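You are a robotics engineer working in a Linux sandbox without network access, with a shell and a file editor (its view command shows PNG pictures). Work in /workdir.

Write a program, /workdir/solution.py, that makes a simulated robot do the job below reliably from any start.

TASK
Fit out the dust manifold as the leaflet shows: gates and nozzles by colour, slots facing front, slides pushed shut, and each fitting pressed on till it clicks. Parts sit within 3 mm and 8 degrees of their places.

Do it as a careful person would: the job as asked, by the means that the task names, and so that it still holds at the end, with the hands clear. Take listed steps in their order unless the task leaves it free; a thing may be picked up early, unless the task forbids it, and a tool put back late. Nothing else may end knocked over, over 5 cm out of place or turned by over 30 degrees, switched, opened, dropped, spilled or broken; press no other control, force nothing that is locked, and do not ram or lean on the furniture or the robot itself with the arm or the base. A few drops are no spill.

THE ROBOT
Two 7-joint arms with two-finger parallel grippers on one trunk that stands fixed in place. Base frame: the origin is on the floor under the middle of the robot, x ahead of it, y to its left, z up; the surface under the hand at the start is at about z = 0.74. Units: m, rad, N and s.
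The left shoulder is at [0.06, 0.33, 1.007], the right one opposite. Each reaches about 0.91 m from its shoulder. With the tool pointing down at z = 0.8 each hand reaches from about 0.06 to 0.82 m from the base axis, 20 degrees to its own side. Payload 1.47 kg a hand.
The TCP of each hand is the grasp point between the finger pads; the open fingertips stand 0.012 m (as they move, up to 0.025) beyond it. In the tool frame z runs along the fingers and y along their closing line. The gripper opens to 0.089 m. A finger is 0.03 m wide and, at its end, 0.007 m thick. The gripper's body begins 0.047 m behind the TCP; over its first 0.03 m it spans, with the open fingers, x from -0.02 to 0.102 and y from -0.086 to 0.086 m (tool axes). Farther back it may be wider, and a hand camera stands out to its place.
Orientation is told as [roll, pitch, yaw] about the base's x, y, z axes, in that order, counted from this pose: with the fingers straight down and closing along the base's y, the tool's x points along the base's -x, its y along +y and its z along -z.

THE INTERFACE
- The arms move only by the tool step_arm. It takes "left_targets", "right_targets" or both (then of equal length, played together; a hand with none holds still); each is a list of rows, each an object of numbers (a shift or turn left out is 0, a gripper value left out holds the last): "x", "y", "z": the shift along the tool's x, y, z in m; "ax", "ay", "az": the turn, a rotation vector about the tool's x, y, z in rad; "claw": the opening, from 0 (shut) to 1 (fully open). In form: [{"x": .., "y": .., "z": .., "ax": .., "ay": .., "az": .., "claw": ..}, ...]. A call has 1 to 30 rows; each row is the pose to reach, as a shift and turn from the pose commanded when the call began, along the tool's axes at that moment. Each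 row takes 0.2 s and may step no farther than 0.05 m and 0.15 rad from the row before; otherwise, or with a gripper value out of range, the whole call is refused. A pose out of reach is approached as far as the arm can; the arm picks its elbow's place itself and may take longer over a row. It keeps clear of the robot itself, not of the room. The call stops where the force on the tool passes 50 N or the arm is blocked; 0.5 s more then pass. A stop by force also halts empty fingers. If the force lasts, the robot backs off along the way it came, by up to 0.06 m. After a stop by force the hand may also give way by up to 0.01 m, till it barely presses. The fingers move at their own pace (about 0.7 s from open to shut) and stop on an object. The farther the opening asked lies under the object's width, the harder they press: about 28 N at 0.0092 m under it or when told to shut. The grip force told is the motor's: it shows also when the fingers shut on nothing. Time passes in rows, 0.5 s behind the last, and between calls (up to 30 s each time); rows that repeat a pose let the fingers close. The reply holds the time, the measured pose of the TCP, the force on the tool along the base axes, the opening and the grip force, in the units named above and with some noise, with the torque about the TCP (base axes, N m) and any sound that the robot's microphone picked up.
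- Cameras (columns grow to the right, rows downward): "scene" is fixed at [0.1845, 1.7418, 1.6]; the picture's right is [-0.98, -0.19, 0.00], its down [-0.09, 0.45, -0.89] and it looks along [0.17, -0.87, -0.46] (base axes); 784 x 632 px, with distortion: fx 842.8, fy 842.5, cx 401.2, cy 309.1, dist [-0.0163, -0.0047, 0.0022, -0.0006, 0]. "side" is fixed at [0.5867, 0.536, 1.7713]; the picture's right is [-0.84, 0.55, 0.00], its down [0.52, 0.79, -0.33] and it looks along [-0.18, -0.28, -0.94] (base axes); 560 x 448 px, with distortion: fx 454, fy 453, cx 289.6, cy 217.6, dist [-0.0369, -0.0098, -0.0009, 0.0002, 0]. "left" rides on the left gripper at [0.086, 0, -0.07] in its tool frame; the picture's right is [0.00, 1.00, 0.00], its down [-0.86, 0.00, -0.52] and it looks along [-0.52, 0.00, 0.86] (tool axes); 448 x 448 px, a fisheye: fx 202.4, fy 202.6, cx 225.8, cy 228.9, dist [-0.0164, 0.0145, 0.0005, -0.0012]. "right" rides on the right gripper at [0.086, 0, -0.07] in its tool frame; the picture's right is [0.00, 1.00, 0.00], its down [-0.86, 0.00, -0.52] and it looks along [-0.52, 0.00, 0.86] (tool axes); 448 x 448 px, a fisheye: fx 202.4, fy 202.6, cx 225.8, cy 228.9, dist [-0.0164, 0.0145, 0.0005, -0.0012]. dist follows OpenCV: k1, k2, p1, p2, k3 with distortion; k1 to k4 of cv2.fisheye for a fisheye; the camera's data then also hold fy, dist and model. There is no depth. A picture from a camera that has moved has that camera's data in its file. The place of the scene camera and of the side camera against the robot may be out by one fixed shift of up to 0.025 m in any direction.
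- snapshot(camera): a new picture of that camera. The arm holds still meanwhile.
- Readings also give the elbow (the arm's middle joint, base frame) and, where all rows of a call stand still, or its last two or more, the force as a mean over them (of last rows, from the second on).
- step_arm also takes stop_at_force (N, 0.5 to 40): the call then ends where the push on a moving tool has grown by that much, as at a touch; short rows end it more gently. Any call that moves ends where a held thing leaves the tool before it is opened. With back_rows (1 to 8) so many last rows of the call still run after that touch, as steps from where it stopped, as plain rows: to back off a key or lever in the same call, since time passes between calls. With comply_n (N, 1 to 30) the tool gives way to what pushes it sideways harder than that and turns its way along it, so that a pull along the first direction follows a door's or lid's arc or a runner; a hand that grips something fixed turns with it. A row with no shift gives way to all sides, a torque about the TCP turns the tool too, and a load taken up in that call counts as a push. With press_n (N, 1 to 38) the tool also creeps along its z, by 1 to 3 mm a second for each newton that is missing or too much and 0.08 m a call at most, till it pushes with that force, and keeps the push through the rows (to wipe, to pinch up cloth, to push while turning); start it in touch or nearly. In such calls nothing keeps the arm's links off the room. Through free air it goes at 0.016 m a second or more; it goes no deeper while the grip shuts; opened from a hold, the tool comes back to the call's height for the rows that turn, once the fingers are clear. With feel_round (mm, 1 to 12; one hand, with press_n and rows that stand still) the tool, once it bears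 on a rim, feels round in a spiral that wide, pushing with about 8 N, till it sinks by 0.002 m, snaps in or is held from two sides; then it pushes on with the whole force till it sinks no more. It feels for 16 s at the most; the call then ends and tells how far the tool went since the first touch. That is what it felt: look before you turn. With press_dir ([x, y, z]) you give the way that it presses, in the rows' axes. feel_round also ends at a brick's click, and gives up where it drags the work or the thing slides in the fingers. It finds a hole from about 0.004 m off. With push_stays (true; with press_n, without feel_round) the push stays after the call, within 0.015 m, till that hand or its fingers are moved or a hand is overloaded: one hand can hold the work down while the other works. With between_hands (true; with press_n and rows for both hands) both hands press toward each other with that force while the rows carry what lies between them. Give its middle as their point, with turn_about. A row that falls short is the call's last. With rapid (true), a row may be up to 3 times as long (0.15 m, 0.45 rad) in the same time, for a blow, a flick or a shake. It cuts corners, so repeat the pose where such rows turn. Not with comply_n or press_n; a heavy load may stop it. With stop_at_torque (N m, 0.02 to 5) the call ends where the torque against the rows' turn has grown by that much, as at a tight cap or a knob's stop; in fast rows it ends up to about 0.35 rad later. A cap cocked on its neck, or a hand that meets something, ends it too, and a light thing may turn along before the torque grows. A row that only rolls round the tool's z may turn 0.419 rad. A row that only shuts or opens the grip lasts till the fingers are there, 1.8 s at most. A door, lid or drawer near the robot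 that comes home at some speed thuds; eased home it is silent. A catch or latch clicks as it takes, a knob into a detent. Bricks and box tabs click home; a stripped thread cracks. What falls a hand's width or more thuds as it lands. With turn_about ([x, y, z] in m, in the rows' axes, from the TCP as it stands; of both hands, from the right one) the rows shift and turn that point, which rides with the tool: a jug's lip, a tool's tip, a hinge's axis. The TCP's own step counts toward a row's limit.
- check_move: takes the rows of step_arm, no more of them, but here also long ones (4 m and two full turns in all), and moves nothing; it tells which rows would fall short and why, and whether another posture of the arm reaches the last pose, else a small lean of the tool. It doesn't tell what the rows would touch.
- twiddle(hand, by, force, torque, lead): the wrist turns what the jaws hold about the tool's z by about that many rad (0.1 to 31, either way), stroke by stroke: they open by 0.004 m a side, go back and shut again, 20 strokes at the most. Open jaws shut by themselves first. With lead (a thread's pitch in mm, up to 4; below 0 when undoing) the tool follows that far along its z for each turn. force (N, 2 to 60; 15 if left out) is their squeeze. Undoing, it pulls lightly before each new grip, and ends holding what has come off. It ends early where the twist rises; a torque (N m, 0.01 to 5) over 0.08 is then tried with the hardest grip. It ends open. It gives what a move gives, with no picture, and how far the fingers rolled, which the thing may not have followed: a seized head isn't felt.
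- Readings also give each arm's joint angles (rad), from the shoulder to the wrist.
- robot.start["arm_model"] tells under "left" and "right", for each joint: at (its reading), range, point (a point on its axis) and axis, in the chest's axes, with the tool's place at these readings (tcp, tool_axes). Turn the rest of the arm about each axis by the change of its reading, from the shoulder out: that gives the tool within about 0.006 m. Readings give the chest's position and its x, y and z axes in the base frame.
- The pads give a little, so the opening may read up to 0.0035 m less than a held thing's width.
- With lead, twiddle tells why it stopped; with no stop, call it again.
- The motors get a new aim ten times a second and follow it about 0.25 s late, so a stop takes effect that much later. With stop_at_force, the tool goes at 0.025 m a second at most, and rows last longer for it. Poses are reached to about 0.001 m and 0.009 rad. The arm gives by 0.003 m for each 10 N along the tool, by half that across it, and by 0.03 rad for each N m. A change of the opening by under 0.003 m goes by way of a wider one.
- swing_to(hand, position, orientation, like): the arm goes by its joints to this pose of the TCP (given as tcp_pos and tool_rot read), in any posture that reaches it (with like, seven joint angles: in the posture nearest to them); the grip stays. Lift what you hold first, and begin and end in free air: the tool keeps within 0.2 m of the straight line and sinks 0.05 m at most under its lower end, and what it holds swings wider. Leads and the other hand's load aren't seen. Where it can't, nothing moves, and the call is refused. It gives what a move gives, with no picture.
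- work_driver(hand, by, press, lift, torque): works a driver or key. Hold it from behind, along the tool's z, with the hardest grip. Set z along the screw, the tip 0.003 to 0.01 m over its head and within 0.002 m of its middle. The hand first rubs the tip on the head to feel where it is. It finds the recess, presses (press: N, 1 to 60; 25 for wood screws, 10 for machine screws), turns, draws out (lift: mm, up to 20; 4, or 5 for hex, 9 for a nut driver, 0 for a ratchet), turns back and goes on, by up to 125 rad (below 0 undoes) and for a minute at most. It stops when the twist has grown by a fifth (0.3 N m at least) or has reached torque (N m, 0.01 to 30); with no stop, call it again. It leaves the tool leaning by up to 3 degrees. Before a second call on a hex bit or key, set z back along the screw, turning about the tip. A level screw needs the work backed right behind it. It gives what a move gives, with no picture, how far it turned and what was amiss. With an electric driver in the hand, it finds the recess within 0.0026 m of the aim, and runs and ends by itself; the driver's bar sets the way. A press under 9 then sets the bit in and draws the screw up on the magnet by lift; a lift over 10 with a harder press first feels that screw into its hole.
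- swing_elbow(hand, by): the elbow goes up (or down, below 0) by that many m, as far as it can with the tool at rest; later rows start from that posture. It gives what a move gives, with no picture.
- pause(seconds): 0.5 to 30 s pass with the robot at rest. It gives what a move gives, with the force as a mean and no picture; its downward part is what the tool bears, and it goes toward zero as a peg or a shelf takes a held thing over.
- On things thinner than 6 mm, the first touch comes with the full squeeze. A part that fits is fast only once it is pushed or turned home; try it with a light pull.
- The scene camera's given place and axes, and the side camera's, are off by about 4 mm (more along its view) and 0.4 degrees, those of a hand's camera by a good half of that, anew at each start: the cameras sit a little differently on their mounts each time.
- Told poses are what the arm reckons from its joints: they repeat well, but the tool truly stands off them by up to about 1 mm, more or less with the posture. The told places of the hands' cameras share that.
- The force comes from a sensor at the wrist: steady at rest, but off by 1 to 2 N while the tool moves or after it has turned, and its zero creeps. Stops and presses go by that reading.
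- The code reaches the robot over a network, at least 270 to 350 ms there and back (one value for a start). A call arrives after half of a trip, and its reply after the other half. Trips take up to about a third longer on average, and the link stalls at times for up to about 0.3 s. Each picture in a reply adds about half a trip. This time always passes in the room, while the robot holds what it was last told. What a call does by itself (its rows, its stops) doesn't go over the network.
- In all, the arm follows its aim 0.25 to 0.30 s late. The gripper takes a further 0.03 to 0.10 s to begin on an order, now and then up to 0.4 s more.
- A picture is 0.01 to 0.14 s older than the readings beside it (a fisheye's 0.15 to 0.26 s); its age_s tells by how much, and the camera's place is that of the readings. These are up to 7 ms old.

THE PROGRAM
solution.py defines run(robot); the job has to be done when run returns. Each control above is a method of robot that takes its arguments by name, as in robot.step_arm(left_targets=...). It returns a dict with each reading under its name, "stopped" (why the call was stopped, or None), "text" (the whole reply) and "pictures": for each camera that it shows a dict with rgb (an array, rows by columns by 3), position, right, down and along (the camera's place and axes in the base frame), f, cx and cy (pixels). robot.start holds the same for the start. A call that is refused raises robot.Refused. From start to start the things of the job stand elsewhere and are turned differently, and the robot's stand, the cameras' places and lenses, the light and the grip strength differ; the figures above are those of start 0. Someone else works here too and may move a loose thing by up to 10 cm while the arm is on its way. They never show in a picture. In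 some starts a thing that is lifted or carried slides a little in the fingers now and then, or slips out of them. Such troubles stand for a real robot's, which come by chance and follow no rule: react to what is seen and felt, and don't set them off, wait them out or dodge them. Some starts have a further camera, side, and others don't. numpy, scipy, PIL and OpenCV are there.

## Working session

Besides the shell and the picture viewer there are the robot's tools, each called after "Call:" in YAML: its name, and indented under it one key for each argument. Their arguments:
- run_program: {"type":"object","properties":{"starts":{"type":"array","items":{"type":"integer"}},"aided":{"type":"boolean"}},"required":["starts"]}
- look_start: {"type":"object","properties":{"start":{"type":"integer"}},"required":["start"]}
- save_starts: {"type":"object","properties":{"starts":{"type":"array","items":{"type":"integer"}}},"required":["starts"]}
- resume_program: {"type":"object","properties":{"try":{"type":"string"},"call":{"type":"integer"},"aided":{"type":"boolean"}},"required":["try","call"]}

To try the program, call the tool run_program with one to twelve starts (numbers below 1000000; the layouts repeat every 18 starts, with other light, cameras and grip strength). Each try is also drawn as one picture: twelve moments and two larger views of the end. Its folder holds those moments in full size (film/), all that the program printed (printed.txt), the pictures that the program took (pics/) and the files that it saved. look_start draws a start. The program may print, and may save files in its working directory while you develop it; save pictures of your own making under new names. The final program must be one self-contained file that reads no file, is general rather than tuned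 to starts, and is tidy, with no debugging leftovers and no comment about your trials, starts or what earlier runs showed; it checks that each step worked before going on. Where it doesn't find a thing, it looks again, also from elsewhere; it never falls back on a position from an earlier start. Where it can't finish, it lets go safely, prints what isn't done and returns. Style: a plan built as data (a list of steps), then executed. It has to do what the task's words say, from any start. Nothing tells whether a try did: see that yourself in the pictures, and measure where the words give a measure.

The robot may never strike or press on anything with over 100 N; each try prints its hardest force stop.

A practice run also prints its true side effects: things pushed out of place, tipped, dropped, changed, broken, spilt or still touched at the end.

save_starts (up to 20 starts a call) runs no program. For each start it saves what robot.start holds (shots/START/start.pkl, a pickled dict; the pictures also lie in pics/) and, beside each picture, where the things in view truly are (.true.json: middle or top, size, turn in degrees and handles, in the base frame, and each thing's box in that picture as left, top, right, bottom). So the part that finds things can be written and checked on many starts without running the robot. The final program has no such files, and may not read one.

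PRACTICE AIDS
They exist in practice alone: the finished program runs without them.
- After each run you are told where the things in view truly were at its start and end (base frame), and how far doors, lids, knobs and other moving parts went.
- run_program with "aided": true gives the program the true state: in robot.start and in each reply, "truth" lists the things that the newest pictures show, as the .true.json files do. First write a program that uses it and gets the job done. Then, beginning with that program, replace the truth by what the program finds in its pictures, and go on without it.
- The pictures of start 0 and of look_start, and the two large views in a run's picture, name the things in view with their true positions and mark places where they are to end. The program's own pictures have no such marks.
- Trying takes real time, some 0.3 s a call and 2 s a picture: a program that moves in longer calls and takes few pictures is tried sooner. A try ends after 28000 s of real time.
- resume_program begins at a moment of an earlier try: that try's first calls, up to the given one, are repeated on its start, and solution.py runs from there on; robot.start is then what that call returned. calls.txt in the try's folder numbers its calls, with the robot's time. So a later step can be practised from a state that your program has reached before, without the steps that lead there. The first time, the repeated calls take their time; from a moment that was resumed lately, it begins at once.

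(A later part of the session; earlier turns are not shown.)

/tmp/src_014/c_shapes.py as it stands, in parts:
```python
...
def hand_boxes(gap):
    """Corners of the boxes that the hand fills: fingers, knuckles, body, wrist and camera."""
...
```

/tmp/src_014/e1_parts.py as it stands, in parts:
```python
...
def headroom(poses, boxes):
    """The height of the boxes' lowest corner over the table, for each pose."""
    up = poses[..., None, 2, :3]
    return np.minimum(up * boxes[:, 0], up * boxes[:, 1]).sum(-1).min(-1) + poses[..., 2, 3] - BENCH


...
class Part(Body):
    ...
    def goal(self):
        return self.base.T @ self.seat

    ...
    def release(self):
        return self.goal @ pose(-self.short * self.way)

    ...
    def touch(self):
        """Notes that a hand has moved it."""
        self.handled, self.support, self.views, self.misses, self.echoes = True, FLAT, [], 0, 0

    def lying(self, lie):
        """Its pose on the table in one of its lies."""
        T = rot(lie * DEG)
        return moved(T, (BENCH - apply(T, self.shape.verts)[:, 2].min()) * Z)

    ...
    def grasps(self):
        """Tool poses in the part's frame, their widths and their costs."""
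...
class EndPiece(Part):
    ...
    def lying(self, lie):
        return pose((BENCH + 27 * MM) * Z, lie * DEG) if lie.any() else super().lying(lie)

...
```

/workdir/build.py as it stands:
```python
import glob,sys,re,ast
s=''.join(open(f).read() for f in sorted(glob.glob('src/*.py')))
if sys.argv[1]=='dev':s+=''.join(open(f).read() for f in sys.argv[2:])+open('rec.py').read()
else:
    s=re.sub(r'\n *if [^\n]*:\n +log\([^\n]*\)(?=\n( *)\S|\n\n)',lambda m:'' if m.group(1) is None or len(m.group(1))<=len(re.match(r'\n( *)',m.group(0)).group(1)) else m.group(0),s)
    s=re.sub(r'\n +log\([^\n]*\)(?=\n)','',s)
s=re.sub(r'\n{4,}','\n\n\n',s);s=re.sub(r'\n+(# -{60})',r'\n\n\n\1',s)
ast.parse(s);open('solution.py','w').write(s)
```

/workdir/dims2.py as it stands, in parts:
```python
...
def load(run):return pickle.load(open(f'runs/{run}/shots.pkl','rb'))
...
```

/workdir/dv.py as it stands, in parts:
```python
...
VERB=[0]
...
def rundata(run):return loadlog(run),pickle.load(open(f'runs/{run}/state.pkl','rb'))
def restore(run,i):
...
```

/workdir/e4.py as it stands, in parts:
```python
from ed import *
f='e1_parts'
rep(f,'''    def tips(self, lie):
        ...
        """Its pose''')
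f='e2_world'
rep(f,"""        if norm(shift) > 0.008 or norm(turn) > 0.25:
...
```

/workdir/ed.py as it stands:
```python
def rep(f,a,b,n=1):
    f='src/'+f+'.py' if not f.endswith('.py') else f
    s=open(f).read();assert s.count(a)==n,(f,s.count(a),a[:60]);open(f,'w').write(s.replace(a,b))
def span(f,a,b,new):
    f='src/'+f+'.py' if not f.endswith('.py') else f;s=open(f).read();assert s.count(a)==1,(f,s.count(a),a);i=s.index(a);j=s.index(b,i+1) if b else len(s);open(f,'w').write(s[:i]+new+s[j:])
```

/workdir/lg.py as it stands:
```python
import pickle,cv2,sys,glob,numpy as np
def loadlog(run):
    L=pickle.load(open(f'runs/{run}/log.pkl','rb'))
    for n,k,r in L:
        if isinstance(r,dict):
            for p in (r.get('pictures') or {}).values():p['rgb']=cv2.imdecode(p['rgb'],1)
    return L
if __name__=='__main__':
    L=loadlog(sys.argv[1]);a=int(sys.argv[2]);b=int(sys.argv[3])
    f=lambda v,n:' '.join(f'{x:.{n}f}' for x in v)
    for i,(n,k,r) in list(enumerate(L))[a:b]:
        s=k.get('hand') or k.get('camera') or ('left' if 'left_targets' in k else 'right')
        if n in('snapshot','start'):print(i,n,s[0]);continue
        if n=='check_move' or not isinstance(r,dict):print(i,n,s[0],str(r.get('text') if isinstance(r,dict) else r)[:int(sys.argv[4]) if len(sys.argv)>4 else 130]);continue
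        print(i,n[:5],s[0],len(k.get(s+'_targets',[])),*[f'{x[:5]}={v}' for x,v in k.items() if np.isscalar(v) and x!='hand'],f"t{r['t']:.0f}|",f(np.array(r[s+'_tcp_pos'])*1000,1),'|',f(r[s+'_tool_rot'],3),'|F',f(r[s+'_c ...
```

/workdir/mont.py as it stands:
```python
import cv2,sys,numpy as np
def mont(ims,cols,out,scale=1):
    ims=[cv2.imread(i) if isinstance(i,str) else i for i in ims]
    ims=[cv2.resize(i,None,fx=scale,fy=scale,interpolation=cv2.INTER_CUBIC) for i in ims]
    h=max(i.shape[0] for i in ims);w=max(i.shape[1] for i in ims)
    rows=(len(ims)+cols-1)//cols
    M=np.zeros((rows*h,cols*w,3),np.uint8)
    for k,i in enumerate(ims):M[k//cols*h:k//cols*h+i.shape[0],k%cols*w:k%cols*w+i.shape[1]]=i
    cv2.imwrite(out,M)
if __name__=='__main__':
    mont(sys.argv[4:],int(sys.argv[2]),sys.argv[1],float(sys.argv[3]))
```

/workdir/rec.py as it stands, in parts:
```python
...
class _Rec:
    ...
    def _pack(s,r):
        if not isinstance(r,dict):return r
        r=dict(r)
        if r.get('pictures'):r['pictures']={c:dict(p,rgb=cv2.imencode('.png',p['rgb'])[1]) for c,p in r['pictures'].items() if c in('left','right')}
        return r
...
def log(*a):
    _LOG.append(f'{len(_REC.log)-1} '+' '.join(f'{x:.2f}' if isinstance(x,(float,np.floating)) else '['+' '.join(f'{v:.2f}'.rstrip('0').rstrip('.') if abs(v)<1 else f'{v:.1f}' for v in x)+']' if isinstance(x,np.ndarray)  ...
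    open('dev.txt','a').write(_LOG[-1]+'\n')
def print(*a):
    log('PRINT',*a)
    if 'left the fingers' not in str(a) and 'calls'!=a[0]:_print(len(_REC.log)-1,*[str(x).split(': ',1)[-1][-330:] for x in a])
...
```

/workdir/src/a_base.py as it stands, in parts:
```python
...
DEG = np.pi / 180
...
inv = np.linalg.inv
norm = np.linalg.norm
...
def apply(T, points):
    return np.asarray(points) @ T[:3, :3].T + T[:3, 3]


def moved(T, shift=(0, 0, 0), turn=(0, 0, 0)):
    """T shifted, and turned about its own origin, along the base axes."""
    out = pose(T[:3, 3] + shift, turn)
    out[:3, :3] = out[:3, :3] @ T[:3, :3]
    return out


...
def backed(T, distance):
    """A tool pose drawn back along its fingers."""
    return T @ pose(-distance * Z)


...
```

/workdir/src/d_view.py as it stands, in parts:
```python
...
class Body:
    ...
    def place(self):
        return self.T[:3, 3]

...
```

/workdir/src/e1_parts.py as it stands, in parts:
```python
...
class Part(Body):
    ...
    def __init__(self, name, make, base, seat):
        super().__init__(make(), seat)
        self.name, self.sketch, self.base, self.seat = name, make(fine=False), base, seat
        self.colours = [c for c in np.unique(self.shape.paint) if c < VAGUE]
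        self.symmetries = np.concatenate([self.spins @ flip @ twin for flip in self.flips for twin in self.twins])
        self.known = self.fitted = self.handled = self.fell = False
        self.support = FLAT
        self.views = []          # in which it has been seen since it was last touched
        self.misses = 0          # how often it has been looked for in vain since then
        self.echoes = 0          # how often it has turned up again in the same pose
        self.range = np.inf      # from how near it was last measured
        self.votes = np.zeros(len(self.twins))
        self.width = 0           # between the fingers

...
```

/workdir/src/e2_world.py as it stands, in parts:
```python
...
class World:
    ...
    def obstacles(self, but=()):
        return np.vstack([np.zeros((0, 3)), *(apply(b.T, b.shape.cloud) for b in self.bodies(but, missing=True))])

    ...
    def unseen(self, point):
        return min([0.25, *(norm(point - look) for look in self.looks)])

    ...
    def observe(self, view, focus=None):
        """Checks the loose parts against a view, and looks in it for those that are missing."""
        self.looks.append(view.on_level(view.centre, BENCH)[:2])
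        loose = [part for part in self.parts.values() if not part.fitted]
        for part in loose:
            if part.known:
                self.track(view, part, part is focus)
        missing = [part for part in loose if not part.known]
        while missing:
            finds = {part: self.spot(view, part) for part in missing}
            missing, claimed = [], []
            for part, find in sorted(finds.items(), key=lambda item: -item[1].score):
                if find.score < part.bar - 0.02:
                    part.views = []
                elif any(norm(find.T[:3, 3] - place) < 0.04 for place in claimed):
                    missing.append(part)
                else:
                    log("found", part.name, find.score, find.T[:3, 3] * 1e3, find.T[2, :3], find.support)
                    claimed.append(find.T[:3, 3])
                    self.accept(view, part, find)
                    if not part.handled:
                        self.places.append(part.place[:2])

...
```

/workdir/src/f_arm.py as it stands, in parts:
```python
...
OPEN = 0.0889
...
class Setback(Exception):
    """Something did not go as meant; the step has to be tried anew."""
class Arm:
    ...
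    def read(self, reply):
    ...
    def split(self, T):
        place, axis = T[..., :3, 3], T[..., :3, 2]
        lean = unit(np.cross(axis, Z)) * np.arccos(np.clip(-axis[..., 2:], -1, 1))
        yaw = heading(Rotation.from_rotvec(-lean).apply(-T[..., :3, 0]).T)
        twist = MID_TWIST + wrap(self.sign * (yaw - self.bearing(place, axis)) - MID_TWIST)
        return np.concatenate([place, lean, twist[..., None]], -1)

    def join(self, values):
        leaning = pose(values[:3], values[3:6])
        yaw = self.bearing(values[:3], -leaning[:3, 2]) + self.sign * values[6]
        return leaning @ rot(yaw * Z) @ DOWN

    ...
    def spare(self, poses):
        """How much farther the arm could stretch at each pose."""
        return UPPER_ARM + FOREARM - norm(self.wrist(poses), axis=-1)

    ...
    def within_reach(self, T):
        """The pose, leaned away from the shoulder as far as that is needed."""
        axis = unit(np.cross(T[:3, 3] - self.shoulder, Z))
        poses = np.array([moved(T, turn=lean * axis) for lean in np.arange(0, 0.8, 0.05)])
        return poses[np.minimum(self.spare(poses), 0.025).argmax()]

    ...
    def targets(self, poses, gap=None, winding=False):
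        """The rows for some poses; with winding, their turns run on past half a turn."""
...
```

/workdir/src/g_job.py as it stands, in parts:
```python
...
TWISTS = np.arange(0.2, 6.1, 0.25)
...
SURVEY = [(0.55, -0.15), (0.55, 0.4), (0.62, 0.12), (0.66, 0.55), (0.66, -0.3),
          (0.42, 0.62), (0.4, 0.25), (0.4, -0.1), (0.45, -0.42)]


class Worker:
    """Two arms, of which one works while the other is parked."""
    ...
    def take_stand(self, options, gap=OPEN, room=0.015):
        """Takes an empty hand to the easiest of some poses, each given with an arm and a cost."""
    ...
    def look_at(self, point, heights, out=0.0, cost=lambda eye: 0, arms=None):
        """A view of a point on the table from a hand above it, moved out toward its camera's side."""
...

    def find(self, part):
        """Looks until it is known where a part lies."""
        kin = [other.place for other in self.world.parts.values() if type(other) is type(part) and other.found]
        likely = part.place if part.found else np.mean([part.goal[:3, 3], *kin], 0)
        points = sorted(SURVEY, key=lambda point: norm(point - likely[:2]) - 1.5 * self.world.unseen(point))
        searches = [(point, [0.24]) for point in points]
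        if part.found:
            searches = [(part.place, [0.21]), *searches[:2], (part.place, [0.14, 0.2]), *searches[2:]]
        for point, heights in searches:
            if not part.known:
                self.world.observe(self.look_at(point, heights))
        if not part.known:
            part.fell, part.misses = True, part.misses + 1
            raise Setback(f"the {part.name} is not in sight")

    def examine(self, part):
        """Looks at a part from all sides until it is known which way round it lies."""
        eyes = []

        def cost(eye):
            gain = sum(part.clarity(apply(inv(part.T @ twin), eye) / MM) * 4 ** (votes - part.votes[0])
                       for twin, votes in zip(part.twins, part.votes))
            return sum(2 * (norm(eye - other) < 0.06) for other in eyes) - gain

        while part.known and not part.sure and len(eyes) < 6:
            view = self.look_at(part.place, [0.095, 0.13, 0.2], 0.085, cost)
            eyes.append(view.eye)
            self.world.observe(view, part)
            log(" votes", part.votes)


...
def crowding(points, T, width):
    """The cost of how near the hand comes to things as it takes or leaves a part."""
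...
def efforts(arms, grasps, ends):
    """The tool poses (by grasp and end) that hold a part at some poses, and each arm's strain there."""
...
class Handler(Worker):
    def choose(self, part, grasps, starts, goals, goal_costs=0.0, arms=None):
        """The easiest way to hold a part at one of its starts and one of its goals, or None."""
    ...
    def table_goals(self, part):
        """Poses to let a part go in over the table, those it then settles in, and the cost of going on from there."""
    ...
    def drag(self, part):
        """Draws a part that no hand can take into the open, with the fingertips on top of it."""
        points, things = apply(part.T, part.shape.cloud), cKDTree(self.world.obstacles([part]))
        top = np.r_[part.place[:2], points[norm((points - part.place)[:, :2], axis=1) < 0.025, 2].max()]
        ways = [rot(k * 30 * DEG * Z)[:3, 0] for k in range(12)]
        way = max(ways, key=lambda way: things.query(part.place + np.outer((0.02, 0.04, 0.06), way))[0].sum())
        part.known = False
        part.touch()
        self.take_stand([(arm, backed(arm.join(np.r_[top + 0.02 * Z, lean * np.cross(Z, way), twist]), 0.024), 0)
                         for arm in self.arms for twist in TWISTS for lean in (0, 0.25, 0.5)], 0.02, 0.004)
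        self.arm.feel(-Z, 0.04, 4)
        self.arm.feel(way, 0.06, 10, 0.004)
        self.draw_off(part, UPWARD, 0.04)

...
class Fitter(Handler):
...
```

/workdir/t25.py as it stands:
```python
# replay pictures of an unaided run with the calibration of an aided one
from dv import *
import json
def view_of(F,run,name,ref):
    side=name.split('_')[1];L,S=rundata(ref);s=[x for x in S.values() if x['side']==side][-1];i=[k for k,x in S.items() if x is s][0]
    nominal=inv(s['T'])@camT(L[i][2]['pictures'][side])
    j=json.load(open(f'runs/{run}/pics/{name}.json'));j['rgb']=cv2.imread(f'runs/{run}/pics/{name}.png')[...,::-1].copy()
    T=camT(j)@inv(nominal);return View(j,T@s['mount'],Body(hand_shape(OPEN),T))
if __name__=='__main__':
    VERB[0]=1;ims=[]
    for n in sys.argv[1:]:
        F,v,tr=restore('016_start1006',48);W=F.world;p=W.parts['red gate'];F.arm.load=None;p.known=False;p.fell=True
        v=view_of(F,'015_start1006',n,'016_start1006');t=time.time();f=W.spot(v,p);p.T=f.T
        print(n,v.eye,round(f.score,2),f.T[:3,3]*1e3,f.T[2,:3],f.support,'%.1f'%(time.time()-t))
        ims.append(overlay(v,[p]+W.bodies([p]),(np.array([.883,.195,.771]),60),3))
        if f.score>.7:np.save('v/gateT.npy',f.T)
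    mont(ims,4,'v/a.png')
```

View /workdir/v/a.png

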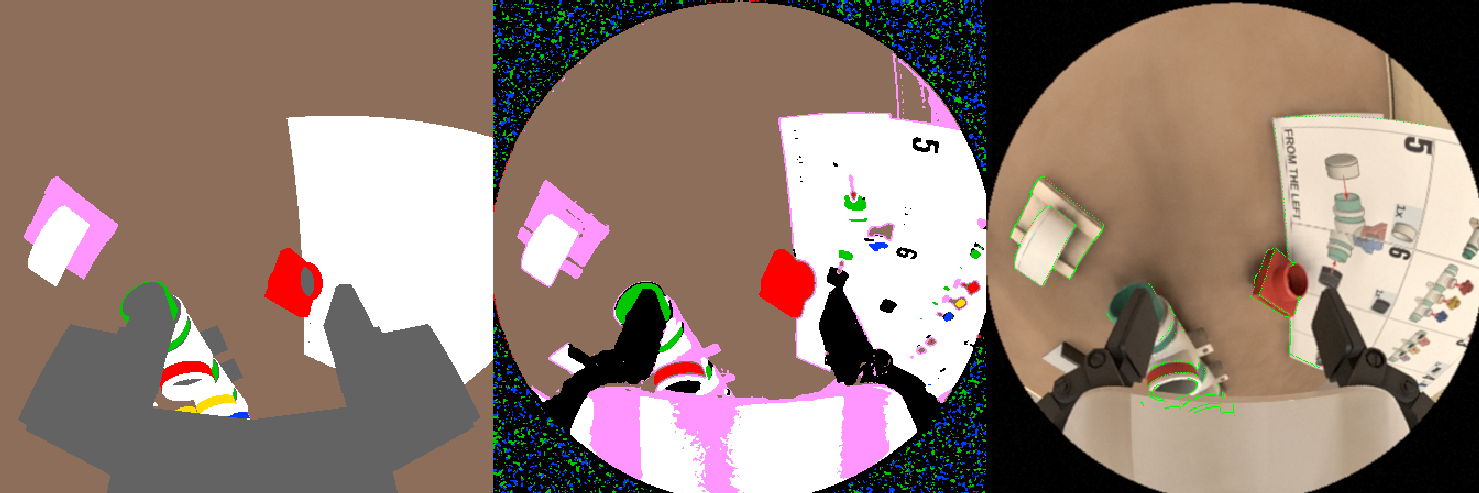

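```bash
cd /workdir && cat > t27.py <<'E'
from t25 import *
VERB[0]=1
F,v,tr=restore('016_start1006',48);W=F.world;p=W.parts['red gate'];F.arm.load=None;p.fell=True
p.T=np.load('v/gateT.npy');print(p.T)
F.can_follow=lambda a,s:True
for tw in p.twins:print(F.choose(p,p.grasps,p.T@tw@p.spins,p.release@p.spins) is not None)
r,re,c=F.table_goals(p);print(F.choose(p,p.grasps,p.T@p.spins,r,c) is not None)
tools,st=efforts(F.arms,p.grasps,[p.T]);pts=W.obstacles([p]);a=F.arms[1]
print((st<np.inf).sum(1))
T=tools[:,0];sp=a.spare(T);val=a.split(T);lean=norm(val[:,3:6],axis=1)
for g in np.where((sp>-0.005)&(lean<1.35))[0]:
    c=crowding(pts,T[g],p.grasps[1][g])
    if c<np.inf:print(g,'%.3f lean %.2f tw %.2f'%(sp[g],lean[g],val[g,6]),round(c,1),headroom(T[g],hand_boxes(p.grasps[1][g])).round(3),st[1,g])
E
python t27.py; grep -h "^30 leaflet\|^2[0-9] leaflet\|^3[0-9] leaflet" runs/014*/dev.txt; grep -h "^1[0-9] manifold" runs/014*/dev.txt
```

```text
[[ 0.72 -0.58  0.38  0.88]
 [ 0.34  0.77  0.54  0.19]
 [-0.61 -0.25  0.75  0.77]
 [ 0.    0.    0.    1.  ]]
False
False
False
False
 plan left 11.99 42 [ 0.15 -0.58  4.11] [-0.06  0.03  1.12] [-11.57   0.     4.21] 56.00
True
[[ 0]
 [26]]
585 0.006 lean 0.59 tw 4.11 5.5 0.002 [inf]
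586 0.009 lean 0.59 tw 4.11 5.5 0.005 [2.74]
587 0.010 lean 0.59 tw 4.11 5.5 0.008 [2.58]
591 0.003 lean 0.59 tw 4.10 1.2 0.006 [inf]
592 0.005 lean 0.59 tw 4.10 0.9 0.01 [inf]
593 0.007 lean 0.59 tw 4.10 0.9 0.012 [inf]
598 -0.004 lean 0.45 tw 4.05 0.6 0.004 [inf]
599 -0.003 lean 0.45 tw 4.05 0.6 0.006 [inf]
29 leaflet [896.1 146.5 740.0] -5.55 0.78
29 leaflet [748.0 306.6 740.0] 6.41 0.77
30 leaflet [954.9 105.6 740.0] 3.45 0.80
29 leaflet [833.9 293.8 740.0] -7.66 0.82
29 leaflet [976.1 87.4 740.0] -0.43 0.88
29 leaflet [881.6 196.2 740.0] 12.99 0.84
30 leaflet [1012.1 152.7 740.0] 0.70 0.85
29 leaflet [917.6 274.8 740.0] -2.05 0.82
29 leaflet [789.2 279.3 740.0] -16.54 0.77
29 leaflet [789.1 214.9 740.0] -3.92 0.84
29 leaflet [897.4 192.0 740.0] -9.94 0.76
29 leaflet [889.6 -73.7 740.0] -8.92 0.80
12 manifold [689.3 90.1 740.0] -0.04 0.65
12 manifold [588.7 189.3 740.0] -0.59 0.77
12 manifold [739.8 89.4 740.0] -0.16 0.71
12 manifold [587.1 189.2 740.0] -1.32 0.69
12 manifold [689.4 138.8 740.0] -0.63 0.61
12 manifold [639.8 240.4 740.0] -0.14 0.75
12 manifold [739.8 90.1 740.0] -0.66 0.61
12 manifold [687.5 190.4 740.0] -1.73 0.66
12 manifold [589.7 238.0 740.0] -0.29 0.75
12 manifold [539.6 138.8 740.0] -0.05 0.69
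12 manifold [689.8 139.9 740.0] -0.23 0.71
12 manifold [689.0 40.5 740.0] -0.13 0.78
```

```bash
cd /workdir && python - <<'E'
from ed import *
rep('e1_parts','''        self.range = np.inf ''','''        self.glimpse = None      # where the last view had something a little like it
        self.range = np.inf ''')
rep('e2_world','''                if find.score < part.bar - 0.02:
                    part.views = []
''','''                if find.score < part.bar - 0.02:
                    part.views, part.glimpse = [], find.T[:3, 3] if find.score > 0.48 else None
''')
span('g_job','    def find(self, part):','    def examine','''    def find(self, part):
        """Looks until it is known where a part lies."""
        world = self.world
        kin = [other.place for other in world.parts.values() if type(other) is type(part) and other.found]
        likely = part.place if part.found else np.mean([part.goal[:3, 3], *kin], 0)
        points = sorted([*SURVEY, *apply(world.manifold.T, BEHIND)[:, :2]],
                        key=lambda point: norm(point - likely[:2]) - 1.5 * world.unseen(point))
        searches, leads = [(point, [0.24]) for point in points], []
        if part.found:
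            searches = [(part.place, [0.21]), *searches[:2], (part.place, [0.14, 0.2]), *searches[2:]]
        while searches and not part.known:
            world.observe(self.look_at(*searches.pop(0)))
            if part.glimpse is not None and all(norm(part.glimpse - lead) > 0.03 for lead in leads):
                leads.append(part.glimpse)
                searches.insert(0, (part.glimpse, [0.16]))
        if not part.known:
            part.fell, part.misses = True, part.misses + 1
            raise Setback(f"the {part.name} is not in sight")

''')
rep('g_job','''(0.4, -0.1), (0.45, -0.42)]
''','''(0.4, -0.1), (0.45, -0.42)]
BEHIND = [(0.09, 0.14, 0), (0.09, -0.14, 0)]     # further places to search, from the manifold
''')
E
cat > t28.py <<'E'
from dv import *
rs=np.random.default_rng(int(sys.argv[2]))
for run in sys.argv[1].split(','):
  run='014_start'+run;L,S=rundata(run)
  for name in ('red gate',"yellow gate's slide",'yellow nozzle','end cap'):
    i=[k for k,s in S.items() if s['load']==name][0]
    F,v,tr=restore(run,i);W=F.world;p=W.parts[name];F.arm.load=None;p.fell=True;F.can_follow=lambda a,s:True
    F.travel=lambda *a:None;Arm.view=lambda a:None;Arm.feel=lambda *a:False
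    tree=cKDTree(W.obstacles([p]));out=''
    for b in BEHIND:
        try:F.look_at(apply(W.manifold.T,b),[.24])
        except Setback:out+=' NOLOOK'
    for k in range(3):
        T=moved(p.lying(p.lies[rs.integers(len(p.lies))]),np.r_[W.manifold.place[:2]+(0.03,rs.uniform(-.15,.15)),0],rs.uniform(0,6.3)*Z)
        gap=lambda T:tree.query(apply(T,p.shape.cloud))[0].min()
        xs=[x for x in np.arange(0.02,0.2,0.003) if gap(moved(T,x*X))>0.003 and apply(inv(W.leaflet.T),T[:3,3]+x*X)[0]<0]
        if not xs:out+=' -';continue
        p.T=moved(T,xs[[0,-1,rs.integers(len(xs))][k]]*X);res='D'
        try:F.look_at(p.place,[.16]);F.look_at(p.place,[.21]);F.look_at(p.place,[.095,.13,.2],.085)
        except Setback:out+=' nolook'
        if not F.choose(p,p.grasps,p.T@p.spins,p.release@p.spins):
            r,re,c=F.table_goals(p);res='L'
            if not F.choose(p,p.grasps,p.T@p.spins,r,c):
                try:F.drag(p);res='drag'
                except Setback:res='NONE'
        out+=' %s@%.0f/%.0f'%(res,p.place[0]*1e3,np.arccos(p.T[2,2])/DEG);p.known=True
    print(run,'%.0f'%(W.manifold.place[0]*1e3),name,out,flush=True)
E
(timeout 560 python t28.py 46,47,48 1 > /tmp/o1 2>&1 &  timeout 560 python t28.py 49,50,51 2 > /tmp/o2 2>&1; wait); cat /tmp/o1 /tmp/o2
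```

```text
014_start46 690 red gate  drag@752/66 - drag@770/90
014_start46 690 yellow gate's slide  drag@740/160 - -
014_start46 690 yellow nozzle  - drag@779/102 L@767/102
014_start46 690 end cap  NONE@749/90 drag@776/0 drag@770/90
014_start47 590 red gate  - - -
014_start47 590 yellow gate's slide  - drag@649/90 drag@664/90
014_start47 590 yellow nozzle  - - -
014_start47 590 end cap  - L@679/0 -
014_start48 740 red gate  NONE@802/90 NONE@820/90 NONE@817/66
014_start48 740 yellow gate's slide  NONE@793/160 drag@835/90 NONE@844/90
014_start48 740 yellow nozzle  NONE@790/0 NONE@847/180 NONE@823/0
014_start48 740 end cap  NONE@799/90 NONE@844/90 nolook NONE@802/90
014_start49 589 red gate  drag@666/90 drag@693/66 drag@657/90
014_start49 589 yellow gate's slide  drag@654/90 drag@693/90 L@690/90
014_start49 589 yellow nozzle  drag@642/102 L@717/102 L@669/180
014_start49 590 end cap  L@643/0 L@709/0 D@703/90
014_start50 690 red gate  NONE@770/66 D@845/0 D@833/0
014_start50 690 yellow gate's slide  drag@746/90 NONE@851/90 NONE@785/160
014_start50 690 yellow nozzle  L@746/102 D@851/0 NONE@764/180
014_start50 690 end cap  L@752/90 D@863/90 NONE@809/0
014_start51 640 red gate  drag@714/90 drag@717/0 D@738/0
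014_start51 639 yellow gate's slide  drag@689/90 D@749/0 L@758/90
014_start51 640 yellow nozzle  drag@705/102 D@753/0 L@744/180
014_start51 639 end cap  drag@707/0 L@764/90 L@776/90
```

```bash
cd /workdir && python - <<'E'
from ed import *
rep('g_job','''        self.take_stand([(arm, backed(arm.join(np.r_[top + 0.02 * Z, lean * np.cross(Z, way), twist]), 0.024), 0)
                         for arm in self.arms for twist in TWISTS for lean in (0, 0.25, 0.5)], 0.02, 0.004)
''','''        stands = [(arm, arm.within_reach(arm.join(np.r_[top + 0.02 * Z, lean * np.cross(Z, way), twist])))
                  for arm in self.arms for twist in TWISTS for lean in (0, 0.25, 0.5)]
        self.take_stand([(arm, backed(T, 0.024), 0) for arm, T in stands], 0.02, 0.004)
''')
E
python build.py dev; (timeout 560 python t28.py 46,47,48 1 > /tmp/o1 2>&1 &  timeout 560 python t28.py 49,50,51 2 > /tmp/o2 2>&1; wait); cat /tmp/o1 /tmp/o2 | grep -v " 5[0-9][0-9] \| 6[34][0-9] "
```

```text
014_start46 690 red gate  drag@752/66 - drag@770/90
014_start46 690 yellow gate's slide  drag@740/160 - -
014_start46 690 yellow nozzle  - drag@779/102 L@767/102
014_start46 690 end cap  NONE@749/90 drag@776/0 drag@770/90
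014_start48 740 red gate  drag@802/90 drag@820/90 drag@817/66
014_start48 740 yellow gate's slide  drag@793/160 drag@835/90 NONE@844/90
014_start48 740 yellow nozzle  NONE@790/0 drag@847/180 NONE@823/0
014_start48 740 end cap  drag@799/90 drag@844/90 nolook NONE@802/90
014_start50 690 red gate  drag@770/66 D@845/0 D@833/0
014_start50 690 yellow gate's slide  drag@746/90 drag@851/90 drag@785/160
014_start50 690 yellow nozzle  L@746/102 D@851/0 drag@764/180
014_start50 690 end cap  L@752/90 D@863/90 drag@809/0
```

Call:
resume_program:
  try: "015_start1006"
  call: 57
  aided: true

```text
start 1006: the program ran to its end; ended at 142 s after 0 calls; force stops 0; side effects: none; picture: runs/017_start1006/film.png
truly, at the start (base frame, m): gate slide middle [0.592, 0.181, 0.751], turned 103.0 degrees; gate slide middle [0.635, 0.11, 0.751], turned -83.0 degrees; gate slide middle [0.594, 0.021, 0.751], turned 167.0 degrees; blast gate middle [0.576, 0.294, 0.765], turned -85.0 degrees; hose nozzle middle [0.548, -0.153, 0.769], turned -80.0 degrees; blast gate middle [0.647, 0.495, 0.765], turned -97.0 degrees; hose nozzle middle [0.637, -0.085, 0.767], turned -89.0 degrees; blast gate middle [0.564, 0.373, 0.765], turned -90.0 degrees; hose nozzle middle [0.534, -0.303, 0.765], turned -48.0 degrees; pipe end cap middle [0.696, 0.33, 0.773], turned 48.0 degrees; vacuum hose cuff middle [0.701, -0.271, 0.773], turned 48.0 degrees; pipe rest middle [0.701, -0.271, 0.746], turned -56.0 degrees
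truly, at the end (base frame, m): gate slide middle [0.592, 0.181, 0.751], turned 103.0 degrees; gate slide middle [0.635, 0.11, 0.751], turned -83.0 degrees; gate slide middle [0.594, 0.021, 0.751], turned 167.0 degrees; blast gate middle [0.883, 0.195, 0.771], turned -55.0 degrees; hose nozzle middle [0.548, -0.153, 0.769], turned -80.0 degrees; blast gate middle [0.647, 0.495, 0.765], turned -97.0 degrees; hose nozzle middle [0.637, -0.085, 0.767], turned -89.0 degrees; blast gate middle [0.564, 0.373, 0.765], turned -90.0 degrees; hose nozzle middle [0.534, -0.303, 0.765], turned -48.0 degrees; pipe end cap middle [0.696, 0.33, 0.773], turned 48.0 degrees; vacuum hose cuff middle [0.701, -0.271, 0.773], turned 48.0 degrees; pipe rest middle [0.696, 0.33, 0.746], turned -61.0 degrees; leaflet middle [1.008, 0.154, 0.873], turned -89.0 degrees
0 'right'
```

```bash
cd /workdir && python - <<'E'
import pickle
s=pickle.load(open('runs/016_start1006/log.pkl','rb'))[0][2]
am={k:{'point':[list(map(float,s['arm_model'][k]['point'][0]))]} for k in ('left','right')};print(am)
open('resume.py','w').write(f'''_run0=run
def run(robot):
    s=dict(robot.pause(seconds=0.5));s['pictures']={{c:robot.snapshot(camera=c)['pictures'][c] for c in ('left','right')}};s['arm_model']={am}
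    robot.start=s;robot.log[0]=('start',{{}},robot._pack(s))
    _o=Worker.survey
    def sv(w):
        _o(w);p=w.world.parts['red gate'];p.T=moved(p.goal,(-0.07,0,0.033));p.known=False;p.touch();p.fell=True
    Worker.survey=sv
    _mp=make_plan
    globals()['make_plan']=lambda:_mp()[:2]
    _run0(robot)
''')
E
python build.py dev resume.py
```

```text
{'left': {'point': [[0.06, 0.33, 0.0]]}, 'right': {'point': [[0.06, -0.33, 0.0]]}}
```

Call:
resume_program:
  try: "015_start1006"
  call: 54
  aided: true

```text
start 1006: the program ran to its end; ended at 416 s after 102 calls; force stops 0; side effects: none; picture: runs/018_start1006/film.png
truly, at the start (base frame, m): gate slide middle [0.592, 0.181, 0.751], turned 103.0 degrees; gate slide middle [0.635, 0.11, 0.751], turned -83.0 degrees; gate slide middle [0.594, 0.021, 0.751], turned 167.0 degrees; blast gate middle [0.576, 0.294, 0.765], turned -85.0 degrees; hose nozzle middle [0.548, -0.153, 0.769], turned -80.0 degrees; blast gate middle [0.647, 0.495, 0.765], turned -97.0 degrees; hose nozzle middle [0.637, -0.085, 0.767], turned -89.0 degrees; blast gate middle [0.564, 0.373, 0.765], turned -90.0 degrees; hose nozzle middle [0.534, -0.303, 0.765], turned -48.0 degrees; pipe end cap middle [0.696, 0.33, 0.773], turned 48.0 degrees; vacuum hose cuff middle [0.701, -0.271, 0.773], turned 48.0 degrees; pipe rest middle [0.701, -0.271, 0.746], turned -56.0 degrees
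truly, at the end (base frame, m): gate slide middle [0.592, 0.181, 0.751], turned 103.0 degrees; gate slide middle [0.635, 0.11, 0.751], turned -83.0 degrees; gate slide middle [0.594, 0.021, 0.751], turned 167.0 degrees; blast gate middle [0.74, 0.185, 0.839], turned -90.0 degrees; hose nozzle middle [0.548, -0.153, 0.769], turned -80.0 degrees; blast gate middle [0.647, 0.495, 0.765], turned -97.0 degrees; hose nozzle middle [0.637, -0.085, 0.767], turned -89.0 degrees; blast gate middle [0.564, 0.373, 0.765], turned -90.0 degrees; hose nozzle middle [0.534, -0.303, 0.765], turned -48.0 degrees; pipe end cap middle [0.696, 0.33, 0.773], turned 48.0 degrees; vacuum hose cuff middle [0.701, -0.271, 0.773], turned 48.0 degrees; pipe rest middle [0.696, 0.33, 0.746], turned -61.0 degrees; leaflet middle [1.008, 0.154, 0.873], turned -89.0 degrees
102 The manifold is fitted out.
```

```bash
cd /workdir && tail -n +16 runs/018_start1006/dev.txt | cut -c1-170
```

```text
61 found red gate 0.71 [885.1 196.2 769.9] [-0.62 -0.26 0.74] 2
63  plan left 7.89 32 [0.1 -0.57 4.0] [-0.06 0.03 1.1] [-11.6 0 4.2] 56.00
65  see red gate 0.74 [-2.1 -1.0 0.55] 0.84 2
68  at grasp red gate 0.75 [0.06 0.07 0] -0.36 None
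81 found red gate 0.78 [580.7 282.2 769.3] [-0.91 -0 0.41] 0
85  plan left 3.61 74 [0.54 -0.32 1.4] [0 -0.52 3.4] [-4.2 0 7.2] 56.00
91  at grasp red gate 0.67 [-0.1 -0.16 0] 0.23 None
95  manifold off [0.16 -0.96 0.18]
95  held 0.72 [0.51 -0.1 -0.19] [-0.05 0.21 -0.03] 0.74 [0.7 -0.03 -1.3] [-0 2.0 0]
97  left [0.39 0.31 -15.2] 
98  round [0.49 0.31 1.2] snap it sank and bears again, or is
102  manifold off [-0.13 -1.3 -0.46]
102 SEATED red gate 0.98 [0.13 -0.01 -2.6] [-0 0 0.34]
102 PRINT The manifold is fitted out.
102 PRINT calls 103 pics 23 cpu 78
```

```bash
cd /workdir && cat > stress2.py <<'E'
_send=Arm.send;_rs=[];_ph=[0]
ATTEMPTS=6
def _s(a,poses,gap=None,along=None,**o):
    if not _rs:_rs.append(np.random.default_rng(int(a.robot.start['pictures']['left']['rgb'].sum())))
    p=a.load
    if p and not hasattr(p,'lot'):p.lot=(_rs[0].random()<(0.15 if isinstance(p,Slide) else 0.25 if p.rest else 0.33),int(_rs[0].random()<0.6))
    if p and along is None and p.lot[0] and p.lot[1]==_ph[0] and len(poses)>(4 if _ph[0] else 7) and not p.fell:
        k=_rs[0].integers(0,2) if _ph[0] else _rs[0].integers(max(len(poses)-9,2),len(poses)-3);t=a.targets(poses[:k+3])
        for row in t[a.side+'_targets'][k:]:row['claw']=min(1,(a.gap+0.02)/OPEN)
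        a.read(a.robot.step_arm(**t));a.aim=a.T if a.stopped else poses[:k+3][-1];log('TESTDROP',k,len(poses))
        a.load=None;p.known,p.fell=False,True
        raise Setback(f"the {p.name} left the fingers")
    return _send(a,poses,gap,along,**o)
Arm.send=_s
_ap=Fitter.approach
def _a(s,e):
    _ph[0]=1
    try:_ap(s,e)
    finally:_ph[0]=0
Fitter.approach=_a
_co=carry_out
def carry_out(f,s):
    return _co(f,s) or 'gate' not in s.text
_fi=Worker.find
def _g(s,p):
    if getattr(p,'gone',0)>=2:raise Setback('skip: left the fingers')
    try:_fi(s,p)
    except Setback as e:
        p.gone=getattr(p,'gone',0)+('not in sight' in str(e));raise
Worker.find=_g
E
python build.py dev stress2.py
```

```text
(no output)
```

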